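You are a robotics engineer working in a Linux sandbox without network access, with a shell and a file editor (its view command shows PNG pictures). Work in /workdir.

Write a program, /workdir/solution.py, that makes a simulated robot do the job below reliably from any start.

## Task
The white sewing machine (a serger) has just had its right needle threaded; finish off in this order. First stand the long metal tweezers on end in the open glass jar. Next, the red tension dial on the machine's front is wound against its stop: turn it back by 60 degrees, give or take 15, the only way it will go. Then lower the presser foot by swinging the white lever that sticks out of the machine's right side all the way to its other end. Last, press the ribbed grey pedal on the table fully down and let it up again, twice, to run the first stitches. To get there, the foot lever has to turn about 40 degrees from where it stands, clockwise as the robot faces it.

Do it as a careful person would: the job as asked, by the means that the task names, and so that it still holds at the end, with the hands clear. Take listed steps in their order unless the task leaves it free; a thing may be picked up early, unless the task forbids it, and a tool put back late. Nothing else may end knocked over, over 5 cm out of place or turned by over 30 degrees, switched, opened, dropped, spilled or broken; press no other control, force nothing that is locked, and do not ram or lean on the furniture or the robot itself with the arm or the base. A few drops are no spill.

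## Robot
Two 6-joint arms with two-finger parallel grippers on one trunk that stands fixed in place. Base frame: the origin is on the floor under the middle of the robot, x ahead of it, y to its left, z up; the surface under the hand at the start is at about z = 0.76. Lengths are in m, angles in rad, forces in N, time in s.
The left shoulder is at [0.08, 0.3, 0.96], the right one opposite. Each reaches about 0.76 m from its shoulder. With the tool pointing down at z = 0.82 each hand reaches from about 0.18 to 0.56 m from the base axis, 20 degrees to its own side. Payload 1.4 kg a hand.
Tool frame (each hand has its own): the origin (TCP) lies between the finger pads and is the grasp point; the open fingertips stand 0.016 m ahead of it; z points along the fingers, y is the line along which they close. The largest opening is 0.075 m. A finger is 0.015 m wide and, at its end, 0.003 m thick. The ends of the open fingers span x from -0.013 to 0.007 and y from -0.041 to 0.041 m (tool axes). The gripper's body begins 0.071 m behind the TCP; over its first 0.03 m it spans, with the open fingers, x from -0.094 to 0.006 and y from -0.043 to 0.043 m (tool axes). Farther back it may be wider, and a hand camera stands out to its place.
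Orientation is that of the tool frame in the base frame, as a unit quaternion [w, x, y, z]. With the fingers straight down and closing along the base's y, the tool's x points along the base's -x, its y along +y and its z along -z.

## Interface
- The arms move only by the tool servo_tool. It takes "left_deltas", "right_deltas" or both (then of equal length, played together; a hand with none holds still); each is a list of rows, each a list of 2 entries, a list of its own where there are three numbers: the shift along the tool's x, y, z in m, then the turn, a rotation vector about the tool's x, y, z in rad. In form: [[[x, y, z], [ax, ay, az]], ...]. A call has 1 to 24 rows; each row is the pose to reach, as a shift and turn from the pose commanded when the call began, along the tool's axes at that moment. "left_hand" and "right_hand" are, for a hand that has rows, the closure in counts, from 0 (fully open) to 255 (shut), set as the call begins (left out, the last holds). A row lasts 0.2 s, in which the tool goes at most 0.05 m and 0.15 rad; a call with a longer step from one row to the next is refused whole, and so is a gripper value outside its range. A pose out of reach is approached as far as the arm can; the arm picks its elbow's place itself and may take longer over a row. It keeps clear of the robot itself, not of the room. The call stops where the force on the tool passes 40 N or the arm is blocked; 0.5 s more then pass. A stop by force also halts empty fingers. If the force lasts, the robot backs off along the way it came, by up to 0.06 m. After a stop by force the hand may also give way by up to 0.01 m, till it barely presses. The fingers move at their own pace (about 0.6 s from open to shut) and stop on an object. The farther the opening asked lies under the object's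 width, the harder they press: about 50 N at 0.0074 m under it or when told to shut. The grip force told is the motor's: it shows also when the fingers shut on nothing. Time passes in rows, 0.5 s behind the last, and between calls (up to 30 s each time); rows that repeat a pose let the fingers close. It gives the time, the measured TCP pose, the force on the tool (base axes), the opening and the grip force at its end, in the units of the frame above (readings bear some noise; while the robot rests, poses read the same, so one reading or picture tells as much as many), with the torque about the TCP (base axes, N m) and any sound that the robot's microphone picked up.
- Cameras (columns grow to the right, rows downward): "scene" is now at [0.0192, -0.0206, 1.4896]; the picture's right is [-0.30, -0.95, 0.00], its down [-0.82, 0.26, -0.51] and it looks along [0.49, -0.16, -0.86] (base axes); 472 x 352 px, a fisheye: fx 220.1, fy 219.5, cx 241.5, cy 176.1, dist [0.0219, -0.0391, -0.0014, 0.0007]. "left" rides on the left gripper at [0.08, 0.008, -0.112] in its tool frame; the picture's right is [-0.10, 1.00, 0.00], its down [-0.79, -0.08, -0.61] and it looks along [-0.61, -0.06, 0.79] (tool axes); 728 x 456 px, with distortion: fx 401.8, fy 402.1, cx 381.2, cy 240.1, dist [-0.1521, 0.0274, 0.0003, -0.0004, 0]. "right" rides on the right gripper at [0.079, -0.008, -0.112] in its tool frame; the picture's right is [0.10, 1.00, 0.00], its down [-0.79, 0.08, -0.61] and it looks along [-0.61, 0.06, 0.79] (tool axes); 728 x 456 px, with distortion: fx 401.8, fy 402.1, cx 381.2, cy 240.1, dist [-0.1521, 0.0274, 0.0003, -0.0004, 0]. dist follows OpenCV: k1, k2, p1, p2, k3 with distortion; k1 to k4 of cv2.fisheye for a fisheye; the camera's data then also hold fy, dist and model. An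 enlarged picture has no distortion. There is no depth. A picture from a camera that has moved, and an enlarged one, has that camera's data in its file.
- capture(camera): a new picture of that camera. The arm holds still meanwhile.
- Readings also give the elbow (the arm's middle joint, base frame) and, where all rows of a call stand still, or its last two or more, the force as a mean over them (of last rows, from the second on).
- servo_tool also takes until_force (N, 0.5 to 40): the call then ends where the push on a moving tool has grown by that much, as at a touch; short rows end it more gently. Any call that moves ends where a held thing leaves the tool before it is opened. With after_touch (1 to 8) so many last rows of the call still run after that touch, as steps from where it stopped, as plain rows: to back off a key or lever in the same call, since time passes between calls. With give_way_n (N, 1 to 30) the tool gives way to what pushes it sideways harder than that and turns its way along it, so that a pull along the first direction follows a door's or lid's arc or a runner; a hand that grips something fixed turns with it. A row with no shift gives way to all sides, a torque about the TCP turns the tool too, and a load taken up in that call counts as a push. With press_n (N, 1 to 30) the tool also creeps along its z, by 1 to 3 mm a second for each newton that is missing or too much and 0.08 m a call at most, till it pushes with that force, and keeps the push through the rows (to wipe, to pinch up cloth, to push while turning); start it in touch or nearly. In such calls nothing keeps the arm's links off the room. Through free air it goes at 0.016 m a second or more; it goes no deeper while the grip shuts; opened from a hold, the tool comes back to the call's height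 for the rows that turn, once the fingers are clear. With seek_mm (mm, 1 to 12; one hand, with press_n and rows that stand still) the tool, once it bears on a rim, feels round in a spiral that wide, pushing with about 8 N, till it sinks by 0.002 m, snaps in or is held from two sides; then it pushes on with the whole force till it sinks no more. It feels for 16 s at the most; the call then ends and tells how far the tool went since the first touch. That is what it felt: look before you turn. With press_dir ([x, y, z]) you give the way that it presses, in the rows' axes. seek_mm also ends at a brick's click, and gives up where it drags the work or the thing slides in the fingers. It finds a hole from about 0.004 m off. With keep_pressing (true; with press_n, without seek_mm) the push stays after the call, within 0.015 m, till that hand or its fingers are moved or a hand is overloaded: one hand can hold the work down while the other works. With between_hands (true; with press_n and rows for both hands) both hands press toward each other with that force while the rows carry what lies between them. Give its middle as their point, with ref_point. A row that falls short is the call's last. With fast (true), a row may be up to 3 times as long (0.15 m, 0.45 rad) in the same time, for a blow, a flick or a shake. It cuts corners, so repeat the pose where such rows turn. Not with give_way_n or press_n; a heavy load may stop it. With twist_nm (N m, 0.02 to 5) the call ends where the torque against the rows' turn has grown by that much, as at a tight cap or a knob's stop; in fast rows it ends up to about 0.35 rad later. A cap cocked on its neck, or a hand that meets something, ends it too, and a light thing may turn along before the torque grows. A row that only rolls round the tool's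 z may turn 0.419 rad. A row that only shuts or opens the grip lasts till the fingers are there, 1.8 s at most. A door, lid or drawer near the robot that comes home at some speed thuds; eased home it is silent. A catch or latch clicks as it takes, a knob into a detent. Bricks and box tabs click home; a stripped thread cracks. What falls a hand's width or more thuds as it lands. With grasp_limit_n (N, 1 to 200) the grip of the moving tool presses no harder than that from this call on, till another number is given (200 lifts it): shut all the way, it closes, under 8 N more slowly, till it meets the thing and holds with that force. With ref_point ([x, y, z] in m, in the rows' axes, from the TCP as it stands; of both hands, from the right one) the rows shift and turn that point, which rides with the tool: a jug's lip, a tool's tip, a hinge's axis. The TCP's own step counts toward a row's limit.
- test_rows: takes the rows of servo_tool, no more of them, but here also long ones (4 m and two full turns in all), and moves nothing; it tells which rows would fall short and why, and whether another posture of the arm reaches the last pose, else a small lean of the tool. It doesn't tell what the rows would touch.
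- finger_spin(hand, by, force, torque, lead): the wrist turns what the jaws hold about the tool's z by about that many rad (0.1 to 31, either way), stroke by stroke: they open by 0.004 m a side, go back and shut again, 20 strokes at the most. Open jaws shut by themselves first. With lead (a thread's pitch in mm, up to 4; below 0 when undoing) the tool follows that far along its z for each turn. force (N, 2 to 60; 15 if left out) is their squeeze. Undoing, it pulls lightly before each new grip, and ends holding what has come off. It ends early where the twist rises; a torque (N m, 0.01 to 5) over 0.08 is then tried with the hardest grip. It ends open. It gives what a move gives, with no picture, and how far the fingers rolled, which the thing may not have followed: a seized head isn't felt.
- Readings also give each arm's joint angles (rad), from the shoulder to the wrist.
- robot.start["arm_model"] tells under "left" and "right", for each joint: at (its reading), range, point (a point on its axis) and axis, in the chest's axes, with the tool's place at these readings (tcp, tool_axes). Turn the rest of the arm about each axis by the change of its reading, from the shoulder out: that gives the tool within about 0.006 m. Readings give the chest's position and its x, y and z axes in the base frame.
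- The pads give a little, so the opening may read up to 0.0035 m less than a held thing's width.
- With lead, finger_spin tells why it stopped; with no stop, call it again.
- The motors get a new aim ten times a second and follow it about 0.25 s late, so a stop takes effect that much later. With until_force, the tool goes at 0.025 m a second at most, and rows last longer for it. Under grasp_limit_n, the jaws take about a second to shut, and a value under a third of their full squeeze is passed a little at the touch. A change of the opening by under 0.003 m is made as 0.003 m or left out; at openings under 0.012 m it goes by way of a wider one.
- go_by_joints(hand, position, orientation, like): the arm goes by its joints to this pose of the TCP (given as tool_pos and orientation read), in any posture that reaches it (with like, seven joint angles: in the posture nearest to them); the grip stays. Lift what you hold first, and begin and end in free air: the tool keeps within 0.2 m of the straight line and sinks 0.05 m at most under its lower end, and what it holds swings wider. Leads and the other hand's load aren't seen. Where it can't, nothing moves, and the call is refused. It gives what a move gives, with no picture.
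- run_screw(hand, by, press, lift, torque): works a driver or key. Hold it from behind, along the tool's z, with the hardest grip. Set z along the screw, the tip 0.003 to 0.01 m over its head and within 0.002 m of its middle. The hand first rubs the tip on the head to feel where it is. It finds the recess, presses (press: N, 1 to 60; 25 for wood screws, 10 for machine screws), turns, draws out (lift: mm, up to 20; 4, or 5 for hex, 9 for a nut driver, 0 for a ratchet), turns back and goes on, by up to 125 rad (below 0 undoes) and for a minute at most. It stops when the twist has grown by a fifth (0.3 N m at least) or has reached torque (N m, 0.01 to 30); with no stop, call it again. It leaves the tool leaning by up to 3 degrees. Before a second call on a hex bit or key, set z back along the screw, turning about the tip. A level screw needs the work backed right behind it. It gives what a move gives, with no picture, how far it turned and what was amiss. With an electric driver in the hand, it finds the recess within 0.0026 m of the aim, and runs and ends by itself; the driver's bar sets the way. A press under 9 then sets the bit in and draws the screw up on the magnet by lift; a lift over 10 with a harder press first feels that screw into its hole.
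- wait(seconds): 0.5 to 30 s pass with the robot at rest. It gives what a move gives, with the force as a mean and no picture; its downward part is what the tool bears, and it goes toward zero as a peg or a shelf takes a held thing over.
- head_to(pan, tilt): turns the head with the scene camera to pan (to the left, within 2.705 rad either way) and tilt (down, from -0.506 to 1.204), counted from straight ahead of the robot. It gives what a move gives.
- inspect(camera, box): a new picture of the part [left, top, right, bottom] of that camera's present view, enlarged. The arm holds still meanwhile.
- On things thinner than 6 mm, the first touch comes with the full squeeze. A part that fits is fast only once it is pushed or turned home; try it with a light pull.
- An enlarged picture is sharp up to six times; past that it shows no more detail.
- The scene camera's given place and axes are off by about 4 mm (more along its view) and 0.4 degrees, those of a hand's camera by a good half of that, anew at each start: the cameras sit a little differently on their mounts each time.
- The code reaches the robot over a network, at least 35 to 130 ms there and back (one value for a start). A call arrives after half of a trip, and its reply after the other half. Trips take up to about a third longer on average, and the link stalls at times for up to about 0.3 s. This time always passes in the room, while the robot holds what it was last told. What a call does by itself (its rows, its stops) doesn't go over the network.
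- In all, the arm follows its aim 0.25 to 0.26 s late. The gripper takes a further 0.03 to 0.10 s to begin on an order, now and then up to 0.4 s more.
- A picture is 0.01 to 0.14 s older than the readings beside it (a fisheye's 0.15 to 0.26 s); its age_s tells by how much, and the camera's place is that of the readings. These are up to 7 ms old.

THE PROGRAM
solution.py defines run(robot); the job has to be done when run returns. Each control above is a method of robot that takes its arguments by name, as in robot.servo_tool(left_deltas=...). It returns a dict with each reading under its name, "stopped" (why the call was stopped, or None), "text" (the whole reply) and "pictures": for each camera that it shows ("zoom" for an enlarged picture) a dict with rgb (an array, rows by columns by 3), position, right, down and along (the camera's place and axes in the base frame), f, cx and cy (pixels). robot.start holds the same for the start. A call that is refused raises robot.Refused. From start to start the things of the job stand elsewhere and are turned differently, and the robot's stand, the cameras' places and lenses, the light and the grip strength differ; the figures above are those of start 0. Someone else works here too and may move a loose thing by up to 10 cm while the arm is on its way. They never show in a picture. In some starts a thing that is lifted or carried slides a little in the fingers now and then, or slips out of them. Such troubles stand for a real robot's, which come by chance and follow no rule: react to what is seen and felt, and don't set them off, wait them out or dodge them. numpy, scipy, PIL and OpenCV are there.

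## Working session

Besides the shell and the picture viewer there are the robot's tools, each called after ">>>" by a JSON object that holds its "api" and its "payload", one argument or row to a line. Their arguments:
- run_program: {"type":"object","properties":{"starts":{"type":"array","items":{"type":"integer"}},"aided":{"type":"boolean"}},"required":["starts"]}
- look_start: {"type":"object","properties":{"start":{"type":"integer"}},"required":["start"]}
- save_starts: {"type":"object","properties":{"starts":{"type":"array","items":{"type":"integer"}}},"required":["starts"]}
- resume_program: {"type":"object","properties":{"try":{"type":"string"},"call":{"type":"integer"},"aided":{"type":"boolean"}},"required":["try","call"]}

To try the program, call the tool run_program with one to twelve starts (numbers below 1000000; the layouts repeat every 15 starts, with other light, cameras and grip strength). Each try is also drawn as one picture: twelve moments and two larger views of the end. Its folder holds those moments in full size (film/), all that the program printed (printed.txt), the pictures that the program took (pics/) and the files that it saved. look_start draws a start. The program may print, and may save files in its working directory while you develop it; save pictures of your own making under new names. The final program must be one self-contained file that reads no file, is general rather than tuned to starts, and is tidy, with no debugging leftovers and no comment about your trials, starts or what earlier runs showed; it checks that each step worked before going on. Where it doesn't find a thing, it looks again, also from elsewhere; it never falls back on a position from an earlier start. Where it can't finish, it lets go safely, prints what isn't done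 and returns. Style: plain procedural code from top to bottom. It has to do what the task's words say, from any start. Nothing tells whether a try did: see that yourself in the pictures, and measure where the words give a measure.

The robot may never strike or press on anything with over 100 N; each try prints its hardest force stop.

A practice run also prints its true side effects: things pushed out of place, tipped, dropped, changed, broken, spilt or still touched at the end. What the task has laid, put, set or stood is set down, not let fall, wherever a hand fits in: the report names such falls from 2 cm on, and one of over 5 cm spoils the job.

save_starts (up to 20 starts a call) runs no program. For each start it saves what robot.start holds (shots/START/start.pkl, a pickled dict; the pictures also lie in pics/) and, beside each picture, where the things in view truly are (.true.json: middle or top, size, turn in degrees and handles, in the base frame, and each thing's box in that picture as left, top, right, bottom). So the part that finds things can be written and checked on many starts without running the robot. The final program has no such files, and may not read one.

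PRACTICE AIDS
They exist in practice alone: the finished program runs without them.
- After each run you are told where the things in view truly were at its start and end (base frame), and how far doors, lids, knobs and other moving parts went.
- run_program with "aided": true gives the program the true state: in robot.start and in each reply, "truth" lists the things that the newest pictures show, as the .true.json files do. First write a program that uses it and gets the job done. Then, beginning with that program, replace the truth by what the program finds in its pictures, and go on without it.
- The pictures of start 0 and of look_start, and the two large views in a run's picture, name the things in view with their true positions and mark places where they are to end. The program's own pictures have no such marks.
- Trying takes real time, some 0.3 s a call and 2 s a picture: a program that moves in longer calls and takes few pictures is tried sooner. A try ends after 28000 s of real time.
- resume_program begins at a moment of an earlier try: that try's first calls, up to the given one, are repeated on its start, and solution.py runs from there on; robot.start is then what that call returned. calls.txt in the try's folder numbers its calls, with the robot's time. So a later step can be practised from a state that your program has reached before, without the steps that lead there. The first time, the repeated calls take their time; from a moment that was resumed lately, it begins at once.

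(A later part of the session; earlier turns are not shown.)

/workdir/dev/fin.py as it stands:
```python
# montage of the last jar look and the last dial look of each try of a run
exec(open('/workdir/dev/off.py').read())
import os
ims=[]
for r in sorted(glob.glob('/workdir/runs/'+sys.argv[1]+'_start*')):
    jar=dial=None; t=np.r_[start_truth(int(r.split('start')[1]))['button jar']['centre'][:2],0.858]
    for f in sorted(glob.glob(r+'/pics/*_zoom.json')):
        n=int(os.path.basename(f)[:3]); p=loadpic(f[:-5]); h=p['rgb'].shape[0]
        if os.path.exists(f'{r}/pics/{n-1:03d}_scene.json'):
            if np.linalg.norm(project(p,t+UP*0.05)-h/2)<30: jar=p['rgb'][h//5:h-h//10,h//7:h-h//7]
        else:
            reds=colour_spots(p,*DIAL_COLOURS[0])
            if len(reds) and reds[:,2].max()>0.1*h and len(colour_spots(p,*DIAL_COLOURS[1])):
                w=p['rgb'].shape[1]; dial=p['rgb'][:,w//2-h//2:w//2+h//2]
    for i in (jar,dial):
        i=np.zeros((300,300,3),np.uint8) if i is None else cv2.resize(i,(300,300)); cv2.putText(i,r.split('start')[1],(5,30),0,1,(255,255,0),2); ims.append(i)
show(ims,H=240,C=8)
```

>>> {"api": "run_program", "payload": {
  "starts": [75,76,77,78,79,80,81,82,83,84,85,86]
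}}

```text
start 75: the program ran to its end; ended at 371 s after 299 calls; force stops 0; side effects: none; picture: runs/033_start75/film.png
truly, at the start (base frame, m): tweezers middle [0.293, -0.105, 0.764], turned 79.0 degrees; button jar middle [0.255, 0.153, 0.809], turned -68.0 degrees; foot lever middle [0.662, -0.158, 0.951], turned to 36.0 degrees (shut -8.0, open 36.0); pedal middle [0.442, -0.25, 0.797], turned to -0.0 degrees (shut 0.0, open 12.0); foot control middle [0.442, -0.25, 0.769], turned -90.0 degrees; woven swatch middle [0.44, 0.369, 0.761], its own corners [[0.374, 0.409, 0.761], [0.38, 0.324, 0.761], [0.505, 0.33, 0.761], [0.499, 0.414, 0.761]], 100% lying open; serger plug middle [0.435, -0.435, 0.801], turned -90.0 degrees; woven swatch middle [0.445, 0.484, 0.761], its own corners [[0.386, 0.533, 0.761], [0.379, 0.449, 0.761], [0.503, 0.435, 0.761], [0.51, 0.519, 0.761]], 100% lying open; pin dish middle [0.595, 0.322, 0.771], turned -90.0 degrees; tweezer leg middle [0.297, -0.114, 0.764], turned to -0.0 degrees (shut 0.0, open 5.0); serger cord middle [0.644, -0.31, 0.792]; front cover middle [0.517, -0.08, 0.786], turned to 90.0 degrees (shut 0.0, open 90.0); lint brush middle [0.571, 0.469, 0.765], turned -85.0 degrees; needle pack middle [0.635, 0.4, 0.763], turned -96.0 degrees; foot control cord middle [0.667, -0.238, 0.788]; thread cone middle [0.662, -0.429, 0.84], turned -20.0 degrees
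truly, at the end (base frame, m): button jar middle [0.255, 0.153, 0.809], turned -68.0 degrees; foot lever middle [0.662, -0.171, 0.928], turned to -8.0 degrees (shut -8.0, open 36.0); pedal middle [0.442, -0.25, 0.797], turned to -0.0 degrees (shut 0.0, open 12.0)
truly, parts that move: foot lever turns from -8 (shut) to 36 (open) degrees: 36 at the start, -8 to 36 on the way, -8 at the end; pedal turns from 0 (shut) to 12 (open) degrees: -0 at the start, -0 to 12 on the way, -0 at the end; tweezer leg turns from 0 (shut) to 5 (open) degrees: -0 at the start, -0 to 4.6 on the way, -0 at the end; front cover turns from 0 (shut) to 90 (open) degrees: 90 at the start, 90 to 90 on the way, 90 at the end; looper air button slides from 0 (shut) to 2 (open) mm: -0 at the start, -0 to -0 on the way, -0 at the end; threading lever turns from 0 (shut) to 80 (open) degrees: -0 at the start, -0 to -0 on the way, -0 at the end; looper fine-tuning knob turns from -90 (shut) to 50 (open) degrees: -0 at the start, -0 to -0 on the way, 0 at the end; red tension dial turns from -60 (shut) to 60 (open) degrees: -60 at the start, -60 to -0.9 on the way, -0.9 at the end

start 76: the program ran to its end; ended at 330 s after 279 calls; force stops 0; side effects: none; picture: runs/033_start76/film.png
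truly, at the start (base frame, m): button jar middle [0.263, -0.118, 0.809], turned 39.0 degrees; foot lever middle [0.662, -0.258, 0.951], turned to 36.0 degrees (shut -8.0, open 36.0); pedal middle [0.442, -0.35, 0.797], turned to -0.0 degrees (shut 0.0, open 12.0); foot control middle [0.442, -0.35, 0.769], turned -90.0 degrees; woven swatch middle [0.44, 0.269, 0.761], its own corners [[0.374, 0.309, 0.761], [0.38, 0.224, 0.761], [0.505, 0.23, 0.761], [0.499, 0.314, 0.761]], 100% lying open; woven swatch middle [0.445, 0.384, 0.761], its own corners [[0.386, 0.433, 0.761], [0.379, 0.349, 0.761], [0.503, 0.335, 0.761], [0.51, 0.419, 0.761]], 100% lying open; front cover middle [0.517, -0.18, 0.786], turned to 90.0 degrees (shut 0.0, open 90.0); lint brush middle [0.571, 0.369, 0.765], turned -85.0 degrees; jersey swatch middle [0.44, 0.494, 0.76], its own corners [[0.375, 0.535, 0.76], [0.379, 0.45, 0.76], [0.504, 0.454, 0.76], [0.5, 0.538, 0.76]], 100% lying open; pin dish middle [0.595, 0.222, 0.771], turned -90.0 degrees; serger plug middle [0.435, -0.535, 0.801], turned -90.0 degrees; needle pack middle [0.635, 0.3, 0.763], turned -96.0 degrees; tailors chalk middle [0.553, 0.485, 0.763], turned -90.0 degrees; needle pack middle [0.639, 0.355, 0.763], turned -89.0 degrees; differential feed dial middle [0.666, -0.239, 0.815], turned to 0.0 degrees (shut -60.0, open 60.0); serger cord middle [0.644, -0.41, 0.792]
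truly, at the end (base frame, m): button jar middle [0.264, -0.117, 0.809], turned 41.0 degrees; foot lever middle [0.662, -0.271, 0.928], turned to -8.0 degrees (shut -8.0, open 36.0); pedal middle [0.442, -0.35, 0.797], turned to -0.0 degrees (shut 0.0, open 12.0)
truly, parts that move: foot lever turns from -8 (shut) to 36 (open) degrees: 36 at the start, -8 to 36 on the way, -8 at the end; pedal turns from 0 (shut) to 12 (open) degrees: -0 at the start, -0 to 12 on the way, -0 at the end; front cover turns from 0 (shut) to 90 (open) degrees: 90 at the start, 90 to 90 on the way, 90 at the end; differential feed dial turns from -60 (shut) to 60 (open) degrees: 0 at the start, 0 to 0 on the way, -0 at the end; looper fine-tuning knob turns from -90 (shut) to 50 (open) degrees: -0 at the start, -0 to -0 on the way, 0 at the end; feed dog slides from -3 (shut) to 3 (open) mm: 0 at the start, 0 to 0 on the way, 0 at the end; needle bar slides from 0 (shut) to 25 (open) mm: 0 at the start, 0 to 0 on the way, 0 at the end; power switch turns from -13 (shut) to 13 (open) degrees: 13 at the start, 13 to 13 on the way, 13 at the end

start 77: the program ran to its end; ended at 324 s after 280 calls; force stops 0; side effects: none; picture: runs/033_start77/film.png
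truly, at the start (base frame, m): button jar middle [0.256, -0.054, 0.809], turned -169.0 degrees; foot lever middle [0.762, -0.258, 0.951], turned to 36.0 degrees (shut -8.0, open 36.0); pedal middle [0.542, -0.35, 0.797], turned to -0.0 degrees (shut 0.0, open 12.0); woven swatch middle [0.54, 0.269, 0.761], its own corners [[0.474, 0.309, 0.761], [0.48, 0.224, 0.761], [0.605, 0.23, 0.761], [0.599, 0.314, 0.761]], 100% lying open; foot control middle [0.542, -0.35, 0.769], turned -90.0 degrees; woven swatch middle [0.545, 0.384, 0.761], its own corners [[0.486, 0.433, 0.761], [0.479, 0.349, 0.761], [0.603, 0.335, 0.761], [0.61, 0.419, 0.761]], 100% lying open; front cover middle [0.617, -0.18, 0.786], turned to 90.0 degrees (shut 0.0, open 90.0); jersey swatch middle [0.54, 0.494, 0.76], its own corners [[0.475, 0.535, 0.76], [0.479, 0.45, 0.76], [0.604, 0.454, 0.76], [0.6, 0.538, 0.76]], 100% lying open; serger plug middle [0.535, -0.535, 0.801], turned -90.0 degrees; lint brush middle [0.671, 0.369, 0.765], turned -85.0 degrees; pin dish middle [0.695, 0.222, 0.771], turned -90.0 degrees; fabric offcut middle [0.545, 0.572, 0.761], its own corners [[0.497, 0.582, 0.761], [0.501, 0.558, 0.761], [0.593, 0.563, 0.761], [0.588, 0.588, 0.761]], 100% lying open; threading lever middle [0.696, -0.15, 0.823], turned to -0.0 degrees (shut 0.0, open 80.0); needle pack middle [0.735, 0.3, 0.763], turned -96.0 degrees; fabric offcut middle [0.544, 0.611, 0.761], its own corners [[0.5, 0.633, 0.761], [0.498, 0.609, 0.761], [0.588, 0.591, 0.761], [0.59, 0.615, 0.761]], 100% lying open; needle pack middle [0.739, 0.355, 0.763], turned -89.0 degrees
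truly, at the end (base frame, m): button jar middle [0.256, -0.054, 0.809], turned -169.0 degrees; foot lever middle [0.762, -0.271, 0.928], turned to -8.0 degrees (shut -8.0, open 36.0); pedal middle [0.542, -0.35, 0.797], turned to -0.0 degrees (shut 0.0, open 12.0)
truly, parts that move: foot lever turns from -8 (shut) to 36 (open) degrees: 36 at the start, -8 to 36 on the way, -8 at the end; pedal turns from 0 (shut) to 12 (open) degrees: -0 at the start, -0 to 12 on the way, -0 at the end; front cover turns from 0 (shut) to 90 (open) degrees: 90 at the start, 90 to 90 on the way, 90 at the end; threading lever turns from 0 (shut) to 80 (open) degrees: -0 at the start, -0 to -0 on the way, -0 at the end; feed dog slides from -3 (shut) to 3 (open) mm: 0 at the start, 0 to 0 on the way, 0 at the end; presser foot slides from -1 (shut) to 5 (open) mm: 5 at the start, 4.9 to 5 on the way, 4.9 at the end; red tension dial turns from -60 (shut) to 60 (open) degrees: -60 at the start, -60 to -0.7 on the way, -0.7 at the end; tweezer leg turns from 0 (shut) to 5 (open) degrees: -0 at the start, -0 to 4.6 on the way, -0 at the end

start 78: the program ran to its end; ended at 328 s after 275 calls; force stops 0; side effects: none; picture: runs/033_start78/film.png
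truly, at the start (base frame, m): button jar middle [0.283, 0.026, 0.809], turned 112.0 degrees; foot lever middle [0.712, -0.158, 0.951], turned to 36.0 degrees (shut -8.0, open 36.0); pedal middle [0.492, -0.25, 0.797], turned to -0.0 degrees (shut 0.0, open 12.0); foot control middle [0.492, -0.25, 0.769], turned -90.0 degrees; woven swatch middle [0.49, 0.369, 0.761], its own corners [[0.424, 0.409, 0.761], [0.43, 0.324, 0.761], [0.555, 0.33, 0.761], [0.549, 0.414, 0.761]], 100% lying open; serger plug middle [0.485, -0.435, 0.801], turned -90.0 degrees; woven swatch middle [0.495, 0.484, 0.761], its own corners [[0.436, 0.533, 0.761], [0.429, 0.449, 0.761], [0.553, 0.435, 0.761], [0.56, 0.519, 0.761]], 100% lying open; pin dish middle [0.645, 0.322, 0.771], turned -90.0 degrees; front cover middle [0.567, -0.08, 0.786], turned to 90.0 degrees (shut 0.0, open 90.0); lint brush middle [0.621, 0.469, 0.765], turned -85.0 degrees; serger cord middle [0.694, -0.31, 0.792]; needle pack middle [0.685, 0.4, 0.763], turned -96.0 degrees; jersey swatch middle [0.49, 0.594, 0.76], its own corners [[0.425, 0.635, 0.76], [0.429, 0.55, 0.76], [0.554, 0.554, 0.76], [0.55, 0.638, 0.76]], 100% lying open; foot control cord middle [0.717, -0.238, 0.788]; looper air button middle [0.664, -0.085, 0.86], slid to -0.0 (shut 0.0, open 0.002); thread cone middle [0.712, -0.429, 0.84], turned -20.0 degrees
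truly, at the end (base frame, m): button jar middle [0.283, 0.026, 0.809], turned 112.0 degrees; foot lever middle [0.712, -0.171, 0.928], turned to -8.0 degrees (shut -8.0, open 36.0); pedal middle [0.492, -0.25, 0.797], turned to -0.0 degrees (shut 0.0, open 12.0)
truly, parts that move: foot lever turns from -8 (shut) to 36 (open) degrees: 36 at the start, -8 to 36 on the way, -8 at the end; pedal turns from 0 (shut) to 12 (open) degrees: -0 at the start, -0 to 12 on the way, -0 at the end; front cover turns from 0 (shut) to 90 (open) degrees: 90 at the start, 90 to 90 on the way, 90 at the end; looper air button slides from 0 (shut) to 2 (open) mm: -0 at the start, -0 to -0 on the way, -0 at the end; threading lever turns from 0 (shut) to 80 (open) degrees: -0 at the start, -0 to -0 on the way, -0 at the end; looper fine-tuning knob turns from -90 (shut) to 50 (open) degrees: -0 at the start, -0 to -0 on the way, -0 at the end; red tension dial turns from -60 (shut) to 60 (open) degrees: -60 at the start, -60 to -0.7 on the way, -0.7 at the end; green tension dial turns from -60 (shut) to 60 (open) degrees: -0 at the start, -0 to -0 on the way, -0 at the end

start 79: the program ran to its end; ended at 404 s after 315 calls; force stops 0; side effects: none; picture: runs/033_start79/film.png
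truly, at the start (base frame, m): button jar middle [0.267, -0.251, 0.809], turned -171.0 degrees; foot lever middle [0.357, -0.651, 0.951], turned to 36.0 degrees (shut -8.0, open 36.0); pedal middle [0.136, -0.56, 0.797], turned to -0.0 degrees (shut 0.0, open 12.0); feed dog middle [0.484, -0.463, 0.869], slid to 0.0 (shut -0.003, open 0.003); needle bar middle [0.483, -0.466, 0.927], slid to 0.0 (shut 0.0, open 0.025); presser foot middle [0.497, -0.477, 0.892], slid to 0.005 (shut -0.001, open 0.005); front cover middle [0.309, -0.493, 0.786], turned to 90.0 degrees (shut 0.0, open 90.0); white thread tail middle [0.543, -0.486, 0.872]; serger middle [0.455, -0.599, 1.005], turned -135.0 degrees; woven swatch middle [0.572, -0.121, 0.761], its own corners [[0.554, -0.046, 0.761], [0.498, -0.11, 0.761], [0.59, -0.194, 0.761], [0.645, -0.13, 0.761]], 100% lying open; pin dish middle [0.648, -0.264, 0.771], turned -135.0 degrees; needle pack middle [0.732, -0.237, 0.763], turned -141.0 degrees; woven swatch middle [0.656, -0.043, 0.761], its own corners [[0.65, 0.034, 0.761], [0.585, -0.021, 0.761], [0.663, -0.119, 0.761], [0.728, -0.064, 0.761]], 100% lying open; laminated threading chart middle [0.726, -0.502, 0.896], turned -135.0 degrees; foot control middle [0.136, -0.56, 0.769], turned -135.0 degrees; workbook middle [0.704, -0.537, 0.897], turned -135.0 degrees
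truly, at the end (base frame, m): button jar middle [0.267, -0.251, 0.809], turned -171.0 degrees; foot lever middle [0.348, -0.66, 0.928], turned to -8.0 degrees (shut -8.0, open 36.0); pedal middle [0.136, -0.56, 0.797], turned to -0.0 degrees (shut 0.0, open 12.0)
truly, parts that move: foot lever turns from -8 (shut) to 36 (open) degrees: 36 at the start, -8 to 36 on the way, -8 at the end; pedal turns from 0 (shut) to 12 (open) degrees: -0 at the start, -0 to 12 on the way, -0 at the end; feed dog slides from -3 (shut) to 3 (open) mm: 0 at the start, 0 to 0 on the way, 0 at the end; needle bar slides from 0 (shut) to 25 (open) mm: 0 at the start, 0 to 0 on the way, 0 at the end; presser foot slides from -1 (shut) to 5 (open) mm: 5 at the start, 4.9 to 5 on the way, 4.9 at the end; front cover turns from 0 (shut) to 90 (open) degrees: 90 at the start, 90 to 90 on the way, 90 at the end; red tension dial turns from -60 (shut) to 60 (open) degrees: -60 at the start, -60 to -0.8 on the way, -0.8 at the end; green tension dial turns from -60 (shut) to 60 (open) degrees: -0 at the start, -0 to -0 on the way, 0 at the end

start 80: the program ran to its end; ended at 481 s after 406 calls; force stops 0; side effects: none; picture: runs/033_start80/film.png
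truly, at the start (base frame, m): tweezers middle [0.224, -0.035, 0.764], turned 115.0 degrees; button jar middle [0.315, 0.172, 0.809], turned -115.0 degrees; pedal middle [0.489, 0.136, 0.797], turned to -0.0 degrees (shut 0.0, open 12.0); front cover middle [0.422, 0.309, 0.786], turned to 90.0 degrees (shut 0.0, open 90.0); feed dog middle [0.392, 0.484, 0.869], slid to 0.0 (shut -0.003, open 0.003); needle bar middle [0.395, 0.483, 0.927], slid to 0.0 (shut 0.0, open 0.025); presser foot middle [0.406, 0.497, 0.892], slid to 0.005 (shut -0.001, open 0.005); tweezer leg middle [0.233, -0.039, 0.764], turned to -0.0 degrees (shut 0.0, open 5.0); serger middle [0.529, 0.455, 1.005], turned -45.0 degrees; white thread tail middle [0.415, 0.543, 0.872]; foot control middle [0.49, 0.136, 0.769], turned -45.0 degrees; foot control cord middle [0.64, 0.304, 0.788]; serger cord middle [0.675, 0.236, 0.792]; woven swatch middle [0.05, 0.572, 0.761], its own corners [[-0.025, 0.554, 0.761], [0.039, 0.498, 0.761], [0.124, 0.59, 0.761], [0.06, 0.645, 0.761]], 100% lying open; serger plug middle [0.615, 0.0, 0.801], turned -45.0 degrees; workbook middle [0.466, 0.704, 0.897], turned -45.0 degrees
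truly, at the end (base frame, m): button jar middle [0.315, 0.172, 0.809], turned -115.0 degrees; foot lever middle [0.589, 0.348, 0.928], turned to -8.0 degrees (shut -8.0, open 36.0); pedal middle [0.489, 0.136, 0.797], turned to -0.0 degrees (shut 0.0, open 12.0)
truly, parts that move: pedal turns from 0 (shut) to 12 (open) degrees: -0 at the start, -0 to 12 on the way, -0 at the end; front cover turns from 0 (shut) to 90 (open) degrees: 90 at the start, 90 to 90 on the way, 90 at the end; feed dog slides from -3 (shut) to 3 (open) mm: 0 at the start, 0 to 0 on the way, 0 at the end; needle bar slides from 0 (shut) to 25 (open) mm: 0 at the start, 0 to 0 on the way, 0 at the end; presser foot slides from -1 (shut) to 5 (open) mm: 5 at the start, 4.9 to 5 on the way, 4.9 at the end; tweezer leg turns from 0 (shut) to 5 (open) degrees: -0 at the start, -0 to 4.6 on the way, -0 at the end; foot lever turns from -8 (shut) to 36 (open) degrees: 36 at the start, -8 to 36 on the way, -8 at the end; red tension dial turns from -60 (shut) to 60 (open) degrees: -60 at the start, -60 to -0.3 on the way, -0.3 at the end
Trouble at the step 'stand the tweezers in the jar': the tweezers aren't where they were.
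Trouble at the step 'stand the tweezers in the jar': the tweezers aren't where they were.

start 81: the program ran to its end; ended at 348 s after 305 calls; force stops 0; side effects: none; picture: runs/033_start81/film.png
truly, at the start (base frame, m): tweezers middle [0.348, -0.201, 0.764], turned 37.0 degrees; button jar middle [0.311, 0.059, 0.809], turned 40.0 degrees; foot lever middle [0.762, -0.258, 0.951], turned to 36.0 degrees (shut -8.0, open 36.0); pedal middle [0.542, -0.35, 0.797], turned to -0.0 degrees (shut 0.0, open 12.0); tweezer leg middle [0.345, -0.21, 0.764], turned to -0.0 degrees (shut 0.0, open 5.0); woven swatch middle [0.54, 0.269, 0.761], its own corners [[0.474, 0.309, 0.761], [0.48, 0.224, 0.761], [0.605, 0.23, 0.761], [0.599, 0.314, 0.761]], 100% lying open; foot control middle [0.542, -0.35, 0.769], turned -90.0 degrees; woven swatch middle [0.545, 0.384, 0.761], its own corners [[0.486, 0.433, 0.761], [0.479, 0.349, 0.761], [0.603, 0.335, 0.761], [0.61, 0.419, 0.761]], 100% lying open; jersey swatch middle [0.54, 0.494, 0.76], its own corners [[0.475, 0.535, 0.76], [0.479, 0.45, 0.76], [0.604, 0.454, 0.76], [0.6, 0.538, 0.76]], 100% lying open; front cover middle [0.617, -0.18, 0.786], turned to 90.0 degrees (shut 0.0, open 90.0); serger plug middle [0.535, -0.535, 0.801], turned -90.0 degrees; lint brush middle [0.671, 0.369, 0.765], turned -85.0 degrees; pin dish middle [0.695, 0.222, 0.771], turned -90.0 degrees; fabric offcut middle [0.545, 0.572, 0.761], its own corners [[0.497, 0.582, 0.761], [0.501, 0.558, 0.761], [0.593, 0.563, 0.761], [0.588, 0.588, 0.761]], 100% lying open; threading lever middle [0.696, -0.15, 0.823], turned to -0.0 degrees (shut 0.0, open 80.0); needle pack middle [0.735, 0.3, 0.763], turned -96.0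 degrees
truly, at the end (base frame, m): button jar middle [0.311, 0.059, 0.809], turned 40.0 degrees; foot lever middle [0.762, -0.271, 0.928], turned to -8.0 degrees (shut -8.0, open 36.0); pedal middle [0.542, -0.35, 0.797], turned to -0.0 degrees (shut 0.0, open 12.0)
truly, parts that move: foot lever turns from -8 (shut) to 36 (open) degrees: 36 at the start, -8 to 36 on the way, -8 at the end; pedal turns from 0 (shut) to 12 (open) degrees: -0 at the start, -0 to 12 on the way, -0 at the end; tweezer leg turns from 0 (shut) to 5 (open) degrees: -0 at the start, -0 to 4.6 on the way, -0 at the end; front cover turns from 0 (shut) to 90 (open) degrees: 90 at the start, 90 to 90 on the way, 90 at the end; threading lever turns from 0 (shut) to 80 (open) degrees: -0 at the start, -0 to -0 on the way, -0 at the end; looper fine-tuning knob turns from -90 (shut) to 50 (open) degrees: -0 at the start, -0 to -0 on the way, -0 at the end; feed dog slides from -3 (shut) to 3 (open) mm: 0 at the start, 0 to 0 on the way, 0 at the end; presser foot slides from -1 (shut) to 5 (open) mm: 5 at the start, 4.9 to 5 on the way, 4.9 at the end

start 82: the program ran to its end; ended at 355 s after 282 calls; force stops 0; side effects: none; picture: runs/033_start82/film.png
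truly, at the start (base frame, m): tweezers middle [0.269, -0.26, 0.764], turned 133.0 degrees; button jar middle [0.245, -0.032, 0.809], turned 2.0 degrees; foot lever middle [0.662, -0.208, 0.951], turned to 36.0 degrees (shut -8.0, open 36.0); pedal middle [0.442, -0.3, 0.797], turned to -0.0 degrees (shut 0.0, open 12.0); foot control middle [0.442, -0.3, 0.769], turned -90.0 degrees; woven swatch middle [0.44, 0.319, 0.761], its own corners [[0.374, 0.359, 0.761], [0.38, 0.274, 0.761], [0.505, 0.28, 0.761], [0.499, 0.364, 0.761]], 100% lying open; tweezer leg middle [0.278, -0.262, 0.764], turned to -0.0 degrees (shut 0.0, open 5.0); woven swatch middle [0.445, 0.434, 0.761], its own corners [[0.386, 0.483, 0.761], [0.379, 0.399, 0.761], [0.503, 0.385, 0.761], [0.51, 0.469, 0.761]], 100% lying open; serger plug middle [0.435, -0.485, 0.801], turned -90.0 degrees; front cover middle [0.517, -0.13, 0.786], turned to 90.0 degrees (shut 0.0, open 90.0); pin dish middle [0.595, 0.272, 0.771], turned -90.0 degrees; lint brush middle [0.571, 0.419, 0.765], turned -85.0 degrees; needle pack middle [0.635, 0.35, 0.763], turned -96.0 degrees; serger cord middle [0.644, -0.36, 0.792]; jersey swatch middle [0.44, 0.544, 0.76], its own corners [[0.375, 0.585, 0.76], [0.379, 0.5, 0.76], [0.504, 0.504, 0.76], [0.5, 0.588, 0.76]], 100% lying open; threading lever middle [0.596, -0.1, 0.823], turned to -0.0 degrees (shut 0.0, open 80.0)
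truly, at the end (base frame, m): button jar middle [0.245, -0.032, 0.809], turned 2.0 degrees; foot lever middle [0.662, -0.221, 0.928], turned to -8.0 degrees (shut -8.0, open 36.0); pedal middle [0.442, -0.3, 0.797], turned to -0.0 degrees (shut 0.0, open 12.0)
truly, parts that move: foot lever turns from -8 (shut) to 36 (open) degrees: 36 at the start, -8 to 36 on the way, -8 at the end; pedal turns from 0 (shut) to 12 (open) degrees: -0 at the start, -0 to 12 on the way, -0 at the end; tweezer leg turns from 0 (shut) to 5 (open) degrees: -0 at the start, -0 to 4.6 on the way, -0 at the end; front cover turns from 0 (shut) to 90 (open) degrees: 90 at the start, 90 to 90 on the way, 90 at the end; threading lever turns from 0 (shut) to 80 (open) degrees: -0 at the start, -0 to -0 on the way, -0 at the end; looper fine-tuning knob turns from -90 (shut) to 50 (open) degrees: -0 at the start, -0 to -0 on the way, 0 at the end; feed dog slides from -3 (shut) to 3 (open) mm: 0 at the start, 0 to 0 on the way, 0 at the end; red tension dial turns from -60 (shut) to 60 (open) degrees: -60 at the start, -60 to -0 on the way, -0 at the end

start 83: the program ran to its end; ended at 364 s after 289 calls; force stops 0; side effects: none; picture: runs/033_start83/film.png
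truly, at the start (base frame, m): button jar middle [0.35, -0.09, 0.809], turned 61.0 degrees; red tension dial middle [0.591, -0.022, 1.026], turned to -60.0 degrees (shut -60.0, open 60.0); foot lever middle [0.662, -0.158, 0.951], turned to 36.0 degrees (shut -8.0, open 36.0); pedal middle [0.442, -0.25, 0.797], turned to -0.0 degrees (shut 0.0, open 12.0); foot control middle [0.442, -0.25, 0.769], turned -90.0 degrees; woven swatch middle [0.44, 0.369, 0.761], its own corners [[0.374, 0.409, 0.761], [0.38, 0.324, 0.761], [0.505, 0.33, 0.761], [0.499, 0.414, 0.761]], 100% lying open; serger plug middle [0.435, -0.435, 0.801], turned -90.0 degrees; woven swatch middle [0.445, 0.484, 0.761], its own corners [[0.386, 0.533, 0.761], [0.379, 0.449, 0.761], [0.503, 0.435, 0.761], [0.51, 0.519, 0.761]], 100% lying open; pin dish middle [0.595, 0.322, 0.771], turned -90.0 degrees; serger cord middle [0.644, -0.31, 0.792]; lint brush middle [0.571, 0.469, 0.765], turned -85.0 degrees; front cover middle [0.517, -0.08, 0.786], turned to 90.0 degrees (shut 0.0, open 90.0); needle pack middle [0.635, 0.4, 0.763], turned -96.0 degrees; foot control cord middle [0.667, -0.238, 0.788]; thread cone middle [0.662, -0.429, 0.84], turned -20.0 degrees; looper air button middle [0.614, -0.085, 0.86], slid to -0.0 (shut 0.0, open 0.002)
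truly, at the end (base frame, m): button jar middle [0.35, -0.09, 0.809], turned 61.0 degrees; foot lever middle [0.662, -0.171, 0.928], turned to -8.0 degrees (shut -8.0, open 36.0); pedal middle [0.442, -0.25, 0.797], turned to -0.0 degrees (shut 0.0, open 12.0)
truly, parts that move: red tension dial turns from -60 (shut) to 60 (open) degrees: -60 at the start, -60 to -3 on the way, -3 at the end; foot lever turns from -8 (shut) to 36 (open) degrees: 36 at the start, -8 to 36 on the way, -8 at the end; pedal turns from 0 (shut) to 12 (open) degrees: -0 at the start, -0 to 12 on the way, -0 at the end; front cover turns from 0 (shut) to 90 (open) degrees: 90 at the start, 90 to 90 on the way, 90 at the end; looper air button slides from 0 (shut) to 2 (open) mm: -0 at the start, -0 to -0 on the way, -0 at the end; blue tension dial turns from -60 (shut) to 60 (open) degrees: -0 at the start, -0 to -0 on the way, 0 at the end; stitch length dial turns from -60 (shut) to 60 (open) degrees: 0 at the start, 0 to 0 on the way, 0 at the end; threading lever turns from 0 (shut) to 80 (open) degrees: -0 at the start, -0 to -0 on the way, -0 at the end

start 84: the program ran to its end; ended at 342 s after 281 calls; force stops 0; side effects: none; picture: runs/033_start84/film.png
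truly, at the start (base frame, m): tweezers middle [0.302, -0.257, 0.764], turned -126.0 degrees; button jar middle [0.353, -0.055, 0.809], turned -30.0 degrees; foot lever middle [0.662, -0.158, 0.951], turned to 36.0 degrees (shut -8.0, open 36.0); pedal middle [0.442, -0.25, 0.797], turned to -0.0 degrees (shut 0.0, open 12.0); foot control middle [0.442, -0.25, 0.769], turned -90.0 degrees; woven swatch middle [0.44, 0.369, 0.761], its own corners [[0.374, 0.409, 0.761], [0.38, 0.324, 0.761], [0.505, 0.33, 0.761], [0.499, 0.414, 0.761]], 100% lying open; serger plug middle [0.435, -0.435, 0.801], turned -90.0 degrees; tweezer leg middle [0.302, -0.247, 0.764], turned to -0.0 degrees (shut 0.0, open 5.0); woven swatch middle [0.445, 0.484, 0.761], its own corners [[0.386, 0.533, 0.761], [0.379, 0.449, 0.761], [0.503, 0.435, 0.761], [0.51, 0.519, 0.761]], 100% lying open; pin dish middle [0.595, 0.322, 0.771], turned -90.0 degrees; serger cord middle [0.644, -0.31, 0.792]; lint brush middle [0.571, 0.469, 0.765], turned -85.0 degrees; front cover middle [0.517, -0.08, 0.786], turned to 90.0 degrees (shut 0.0, open 90.0); needle pack middle [0.635, 0.4, 0.763], turned -96.0 degrees; needle air button middle [0.596, 0.11, 0.983], slid to -0.0 (shut 0.0, open 0.003); foot control cord middle [0.667, -0.238, 0.788]
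truly, at the end (base frame, m): button jar middle [0.353, -0.055, 0.809], turned -30.0 degrees; foot lever middle [0.662, -0.171, 0.928], turned to -8.0 degrees (shut -8.0, open 36.0); pedal middle [0.442, -0.25, 0.797], turned to -0.0 degrees (shut 0.0, open 12.0)
truly, parts that move: foot lever turns from -8 (shut) to 36 (open) degrees: 36 at the start, -8 to 36 on the way, -8 at the end; pedal turns from 0 (shut) to 12 (open) degrees: -0 at the start, -0 to 12 on the way, -0 at the end; tweezer leg turns from 0 (shut) to 5 (open) degrees: -0 at the start, -0 to 4.6 on the way, -0 at the end; front cover turns from 0 (shut) to 90 (open) degrees: 90 at the start, 90 to 90 on the way, 90 at the end; needle air button slides from 0 (shut) to 3 (open) mm: -0 at the start, -0 to -0 on the way, -0 at the end; looper air button slides from 0 (shut) to 2 (open) mm: -0 at the start, -0 to -0 on the way, -0 at the end; threading lever turns from 0 (shut) to 80 (open) degrees: -0 at the start, -0 to -0 on the way, -0 at the end; looper fine-tuning knob turns from -90 (shut) to 50 (open) degrees: -0 at the start, -0 to -0 on the way, -0 at the end

start 85: the program ran to its end; ended at 384 s after 307 calls; force stops 0; side effects: none; picture: runs/033_start85/film.png
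truly, at the start (base frame, m): tweezers middle [0.255, -0.492, 0.764], turned -123.0 degrees; button jar middle [0.416, -0.25, 0.809], turned -31.0 degrees; foot lever middle [0.498, -0.721, 0.951], turned to 36.0 degrees (shut -8.0, open 36.0); pedal middle [0.277, -0.631, 0.797], turned to -0.0 degrees (shut 0.0, open 12.0); foot control middle [0.278, -0.631, 0.769], turned -135.0 degrees; serger plug middle [0.141, -0.757, 0.801], turned -135.0 degrees; tweezer leg middle [0.254, -0.483, 0.764], turned to -0.0 degrees (shut 0.0, open 5.0); front cover middle [0.45, -0.564, 0.786], turned to 90.0 degrees (shut 0.0, open 90.0); serger cord middle [0.378, -0.816, 0.792]; thread cone middle [0.306, -0.912, 0.84], turned -65.0 degrees; cherry board top [0.311, -0.86, 0.782], turned -135.0 degrees; thread cone middle [0.398, -0.946, 0.84], turned -135.0 degrees; serger middle [0.596, -0.67, 1.005], turned -135.0 degrees
truly, at the end (base frame, m): button jar middle [0.416, -0.25, 0.809], turned -31.0 degrees; pedal middle [0.277, -0.631, 0.797], turned to -0.0 degrees (shut 0.0, open 12.0)
truly, parts that move: foot lever turns from -8 (shut) to 36 (open) degrees: 36 at the start, -8 to 36 on the way, -8 at the end; pedal turns from 0 (shut) to 12 (open) degrees: -0 at the start, -0 to 12 on the way, -0 at the end; tweezer leg turns from 0 (shut) to 5 (open) degrees: -0 at the start, -0 to 4.6 on the way, -0 at the end; front cover turns from 0 (shut) to 90 (open) degrees: 90 at the start, 90 to 90 on the way, 90 at the end; red tension dial turns from -60 (shut) to 60 (open) degrees: -60 at the start, -60 to -0.5 on the way, -0.5 at the end; green tension dial turns from -60 (shut) to 60 (open) degrees: -0 at the start, -0 to -0 on the way, 0 at the end; yellow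 tension dial turns from -60 (shut) to 60 (open) degrees: -0 at the start, -0 to -0 on the way, 0 at the end; blue tension dial turns from -60 (shut) to 60 (open) degrees: -0 at the start, -0 to -0 on the way, 0 at the end

start 86: the program ran to its end; ended at 356 s after 301 calls; force stops 0; side effects: none; picture: runs/033_start86/film.png
truly, at the start (base frame, m): tweezers middle [0.419, -0.196, 0.764], turned 29.0 degrees; button jar middle [0.425, -0.034, 0.809], turned -81.0 degrees; foot lever middle [0.762, -0.258, 0.951], turned to 36.0 degrees (shut -8.0, open 36.0); pedal middle [0.542, -0.35, 0.797], turned to -0.0 degrees (shut 0.0, open 12.0); tweezer leg middle [0.415, -0.205, 0.764], turned to -0.0 degrees (shut 0.0, open 5.0); foot control middle [0.542, -0.35, 0.769], turned -90.0 degrees; woven swatch middle [0.54, 0.269, 0.761], its own corners [[0.474, 0.309, 0.761], [0.48, 0.224, 0.761], [0.605, 0.23, 0.761], [0.599, 0.314, 0.761]], 100% lying open; woven swatch middle [0.545, 0.384, 0.761], its own corners [[0.486, 0.433, 0.761], [0.479, 0.349, 0.761], [0.603, 0.335, 0.761], [0.61, 0.419, 0.761]], 100% lying open; front cover middle [0.617, -0.18, 0.786], turned to 90.0 degrees (shut 0.0, open 90.0); jersey swatch middle [0.54, 0.494, 0.76], its own corners [[0.475, 0.535, 0.76], [0.479, 0.45, 0.76], [0.604, 0.454, 0.76], [0.6, 0.538, 0.76]], 100% lying open; serger plug middle [0.535, -0.535, 0.801], turned -90.0 degrees; lint brush middle [0.671, 0.369, 0.765], turned -85.0 degrees; pin dish middle [0.695, 0.222, 0.771], turned -90.0 degrees; fabric offcut middle [0.545, 0.572, 0.761], its own corners [[0.497, 0.582, 0.761], [0.501, 0.558, 0.761], [0.593, 0.563, 0.761], [0.588, 0.588, 0.761]], 100% lying open; looper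 air button middle [0.714, -0.185, 0.86], slid to -0.0 (shut 0.0, open 0.002); threading lever middle [0.696, -0.15, 0.823], turned to -0.0 degrees (shut 0.0, open 80.0)
truly, at the end (base frame, m): button jar middle [0.425, -0.034, 0.809], turned -81.0 degrees; foot lever middle [0.762, -0.271, 0.928], turned to -8.0 degrees (shut -8.0, open 36.0); pedal middle [0.542, -0.35, 0.797], turned to -0.0 degrees (shut 0.0, open 12.0)
truly, parts that move: foot lever turns from -8 (shut) to 36 (open) degrees: 36 at the start, -8 to 36 on the way, -8 at the end; pedal turns from 0 (shut) to 12 (open) degrees: -0 at the start, -0 to 12 on the way, -0 at the end; tweezer leg turns from 0 (shut) to 5 (open) degrees: -0 at the start, -0 to 4.6 on the way, -0 at the end; front cover turns from 0 (shut) to 90 (open) degrees: 90 at the start, 90 to 90 on the way, 90 at the end; looper air button slides from 0 (shut) to 2 (open) mm: -0 at the start, -0 to -0 on the way, -0 at the end; threading lever turns from 0 (shut) to 80 (open) degrees: -0 at the start, -0 to -0 on the way, -0 at the end; looper fine-tuning knob turns from -90 (shut) to 50 (open) degrees: -0 at the start, -0 to -0 on the way, -0 at the end; feed dog slides from -3 (shut) to 3 (open) mm: 0 at the start, 0 to 0 on the way, 0 at the end
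```

```bash
cd /workdir; python3 dev/fin.py 033; cat dev/p8_tweezers.py
```

```text
# ---------------------------------------------------------------- the tweezers

def look_at_jar(robot):
    """The head's close view of the jar and the air above it, or None if the jar is no longer there."""
    picture = head_look(robot, world["last jar"] + UP * 0.05, 0.12)
    score, jar = see_jar(picture, world["last jar"], 0.1)
    return dict(picture, jar=jar) if score > HINT and np.linalg.norm(jar - world["last jar"]) < 0.008 else None


def find_jar(robot):
    world["jar"] = find(robot, "jar", see_jar)[0] - world["head error"]


def take_tweezers(robot):
    """Find and pick up the tweezers. Gives the hand, and their free end and its direction in its axes."""
    find_jar(robot)
    empty = look_at_jar(robot)
    middle, to_tips = find(robot, "tweezers", see_tweezers)
    world["jar filled"] = False
    hand, grip = plan_pick(middle, to_tips, SIDE)
    ready(robot, hand)
    set_opening(robot, hand, 0.075)

    picture = look_from_above(robot, hand, world["jar"], 0.07, joints(hand))
    score, jar = see_jar(picture, world["jar"], 0.07) if picture else (0, None)
    if score > HINT and np.linalg.norm(world["last jar"] - jar) < 0.022:
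        world["jar"], world["head error"] = jar, world["last jar"] - jar

    picture = look_from_above(robot, hand, middle, 0.12, joints_for(hand, *pick_poses(middle, to_tips, grip)[0][0]))
    if picture:
        score, middle, to_tips = see_tweezers(picture, middle, 0.13)
        if score < SURE:
            raise RuntimeError("the tweezers aren't where they were")
        hand, grip = plan_pick(middle, to_tips, [hand])
    set_opening(robot, hand, 0.04)
    travel(robot, hand, joints_for(hand, *pick_poses(middle, to_tips, grip)[0][0]))
    score, jar = see_jar(head_look(robot, world["last jar"], 0.18), world["last jar"], 0.16)
    if score > SURE and np.linalg.norm(world["last jar"] - jar) > 0.008:
        raise RuntimeError("the jar has been moved")

    seen_whole = middle
    for _ in range(3):
        (high, low, (down, axes), out), held = pick_poses(middle, to_tips, grip)
        settle(robot, hand, *low, within=0.003)
        planned = middle
        angles = np.arctan2(to_tips[1], to_tips[0]) + np.radians(np.arange(-6, 7, 2))
        score, middle, to_tips = see_tweezers(hand_view(robot, hand), middle, 0.1, [grip[0]], angles)
        lengthwise = (middle - seen_whole) @ to_tips
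        middle = middle - to_tips * (lengthwise - np.clip(lengthwise, -0.008, 0.008))
        if score < HINT or abs(lengthwise) > 0.04 or np.linalg.norm(middle - planned) > 0.025:
            raise RuntimeError("the tweezers aren't where they were")
        if np.linalg.norm(middle - planned) < 0.005:
            break

    push_home(robot, hand, [(down + UP * rise, axes) for rise in np.arange(0.024, -0.015, -0.001)], 15, lead=6)
    world["taken"], world["empty jar"] = (hand, high, out), empty
    set_opening(robot, hand, 0.0)
    settle(robot, hand, *out, within=0.004, step=0.008)
    settle(robot, hand, *high, within=0.01)
    return hand, held


def see_held(picture, empty, hand, as_taken):
    """How the tweezers now sit in the fingers: the score, and their free end and its direction in the tool's axes."""
    tip, along = as_taken
    tcp, axes = pose(hand)
    tcp = tcp + world["head error"]
    gripped = tip - along * (TWEEZERS_LENGTH - GRIP_FROM_END)
    plane = axes @ np.column_stack([along, unit(UP - along * along[2])])
    score, start, way = see_strip(picture, empty, tcp + axes @ gripped, plane, (0.035, 0.11), 0.003, 0.015,
                                  np.radians(np.arange(-46, 100, 2)))
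    if score < SURE and now[hand + "_finger_gap"] < 0.0003:
        raise RuntimeError("the tweezers aren't in the fingers")
    along = axes.T @ way
    aside = axes.T @ (start - tcp) - gripped
    return score, (gripped + aside - along * (aside @ along) + along * (TWEEZERS_LENGTH - GRIP_FROM_END), along)


def aim_at_jar(robot, hand, as_taken):
    """Bring the held tweezers' free end into the jar's mouth. Gives the hand's pose for the jar's floor.

    The head sees how they sit in the fingers. Where they are felt there but too thin to be seen from
    any side, they are taken to sit as they were picked up.
    """
    held = as_taken
    for _ in range(10):
        manner = plan_place(hand, held)[1]
        if manner is None:
            raise RuntimeError("the jar is out of reach")
        beside, over = place_poses(held, *manner)[:2]
        load = [[*(held[0] - held[1] * back), 0.008] for back in (0, 0.03, 0.06, 0.09)]
        travel(robot, hand, joints_for(hand, *beside), load)
        empty = look_at_jar(robot)
        if empty:
            world["empty jar"] = world["empty jar"] or empty
            settle(robot, hand, *over, within=0.003, step=0.015)
        picture = empty and look_at_jar(robot)
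        if not picture:
            world["empty jar"] = None
            find_jar(robot)
            continue

        planned = held
        score, seen = see_held(picture, empty, hand, as_taken)
        in_sight = score > SURE
        if in_sight:
            held = seen
        elif len(world["blind headings"]) < 2:
            world["blind headings"].append(manner[0])
            continue
        _, over, mouth, floor = place_poses(held, *manner)
        if np.linalg.norm(held[0] - planned[0]) > 0.012 or pose_room(hand, [over, mouth, floor]) <= 0:
            continue

        settle(robot, hand, *over, within=0.003, step=0.01)
        settle(robot, hand, *mouth, within=0.003, step=0.01)
        picture = look_at_jar(robot)
        if picture:
            score, seen = see_held(picture, empty, hand, as_taken)
            if not in_sight or (score > HINT and np.linalg.norm(seen[0] - held[0]) < 0.018):
                return floor
        settle(robot, hand, *over, within=0.005, step=0.01)
    raise RuntimeError("the tweezers can't be brought into the jar's mouth")


def put_in_jar(robot, hand, held):
    """Lower the held tweezers into the jar until they stand on its floor, and let go."""
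    tcp, axes = aim_at_jar(robot, hand, held)
    way = unit(tcp - pose(hand)[0])
    course = [(tcp + way * depth, axes) for depth in np.arange(-0.025, 0.02, 0.001)]
    settle(robot, hand, *course[0], within=0.004, step=0.008)
    if push_home(robot, hand, course, 8, lead=5) < 5:
        raise RuntimeError("the tweezers don't go down to the jar's floor")
    set_opening(robot, hand, 0.03)
    del world["taken"]
    withdraw(robot, hand)
    world["jar filled"] = True


def seen_in_jar(robot):
    """Whether the jar's mouth shows a strip that it didn't show while it was empty."""
    empty = world.get("empty jar")
    if not empty:
        return False
    find_jar(robot)
    picture = look_at_jar(robot)
    if not picture:
        return False
    empty = dict(empty, position=empty["position"] + picture["jar"] - empty["jar"])
    neck = picture["jar"] - UP * (JAR_HEIGHT - RING_HEIGHT)
    score = see_strip(picture, empty, neck, np.eye(3), (-0.011, 0.011), 0.001, 0.018, np.radians(np.arange(0, 180, 4)))[0]
    return score > 0.68


def stand_tweezers(robot):
    if not seen_in_jar(robot):
        put_in_jar(robot, *take_tweezers(robot))
        if not seen_in_jar(robot):
            if search(robot, "tweezers", see_tweezers):
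                raise RuntimeError("the tweezers lie on the table again")
            print("The tweezers were let go on the jar's floor and lie nowhere else, but can't be made out in it.")
    world["jar filled"] = True
```

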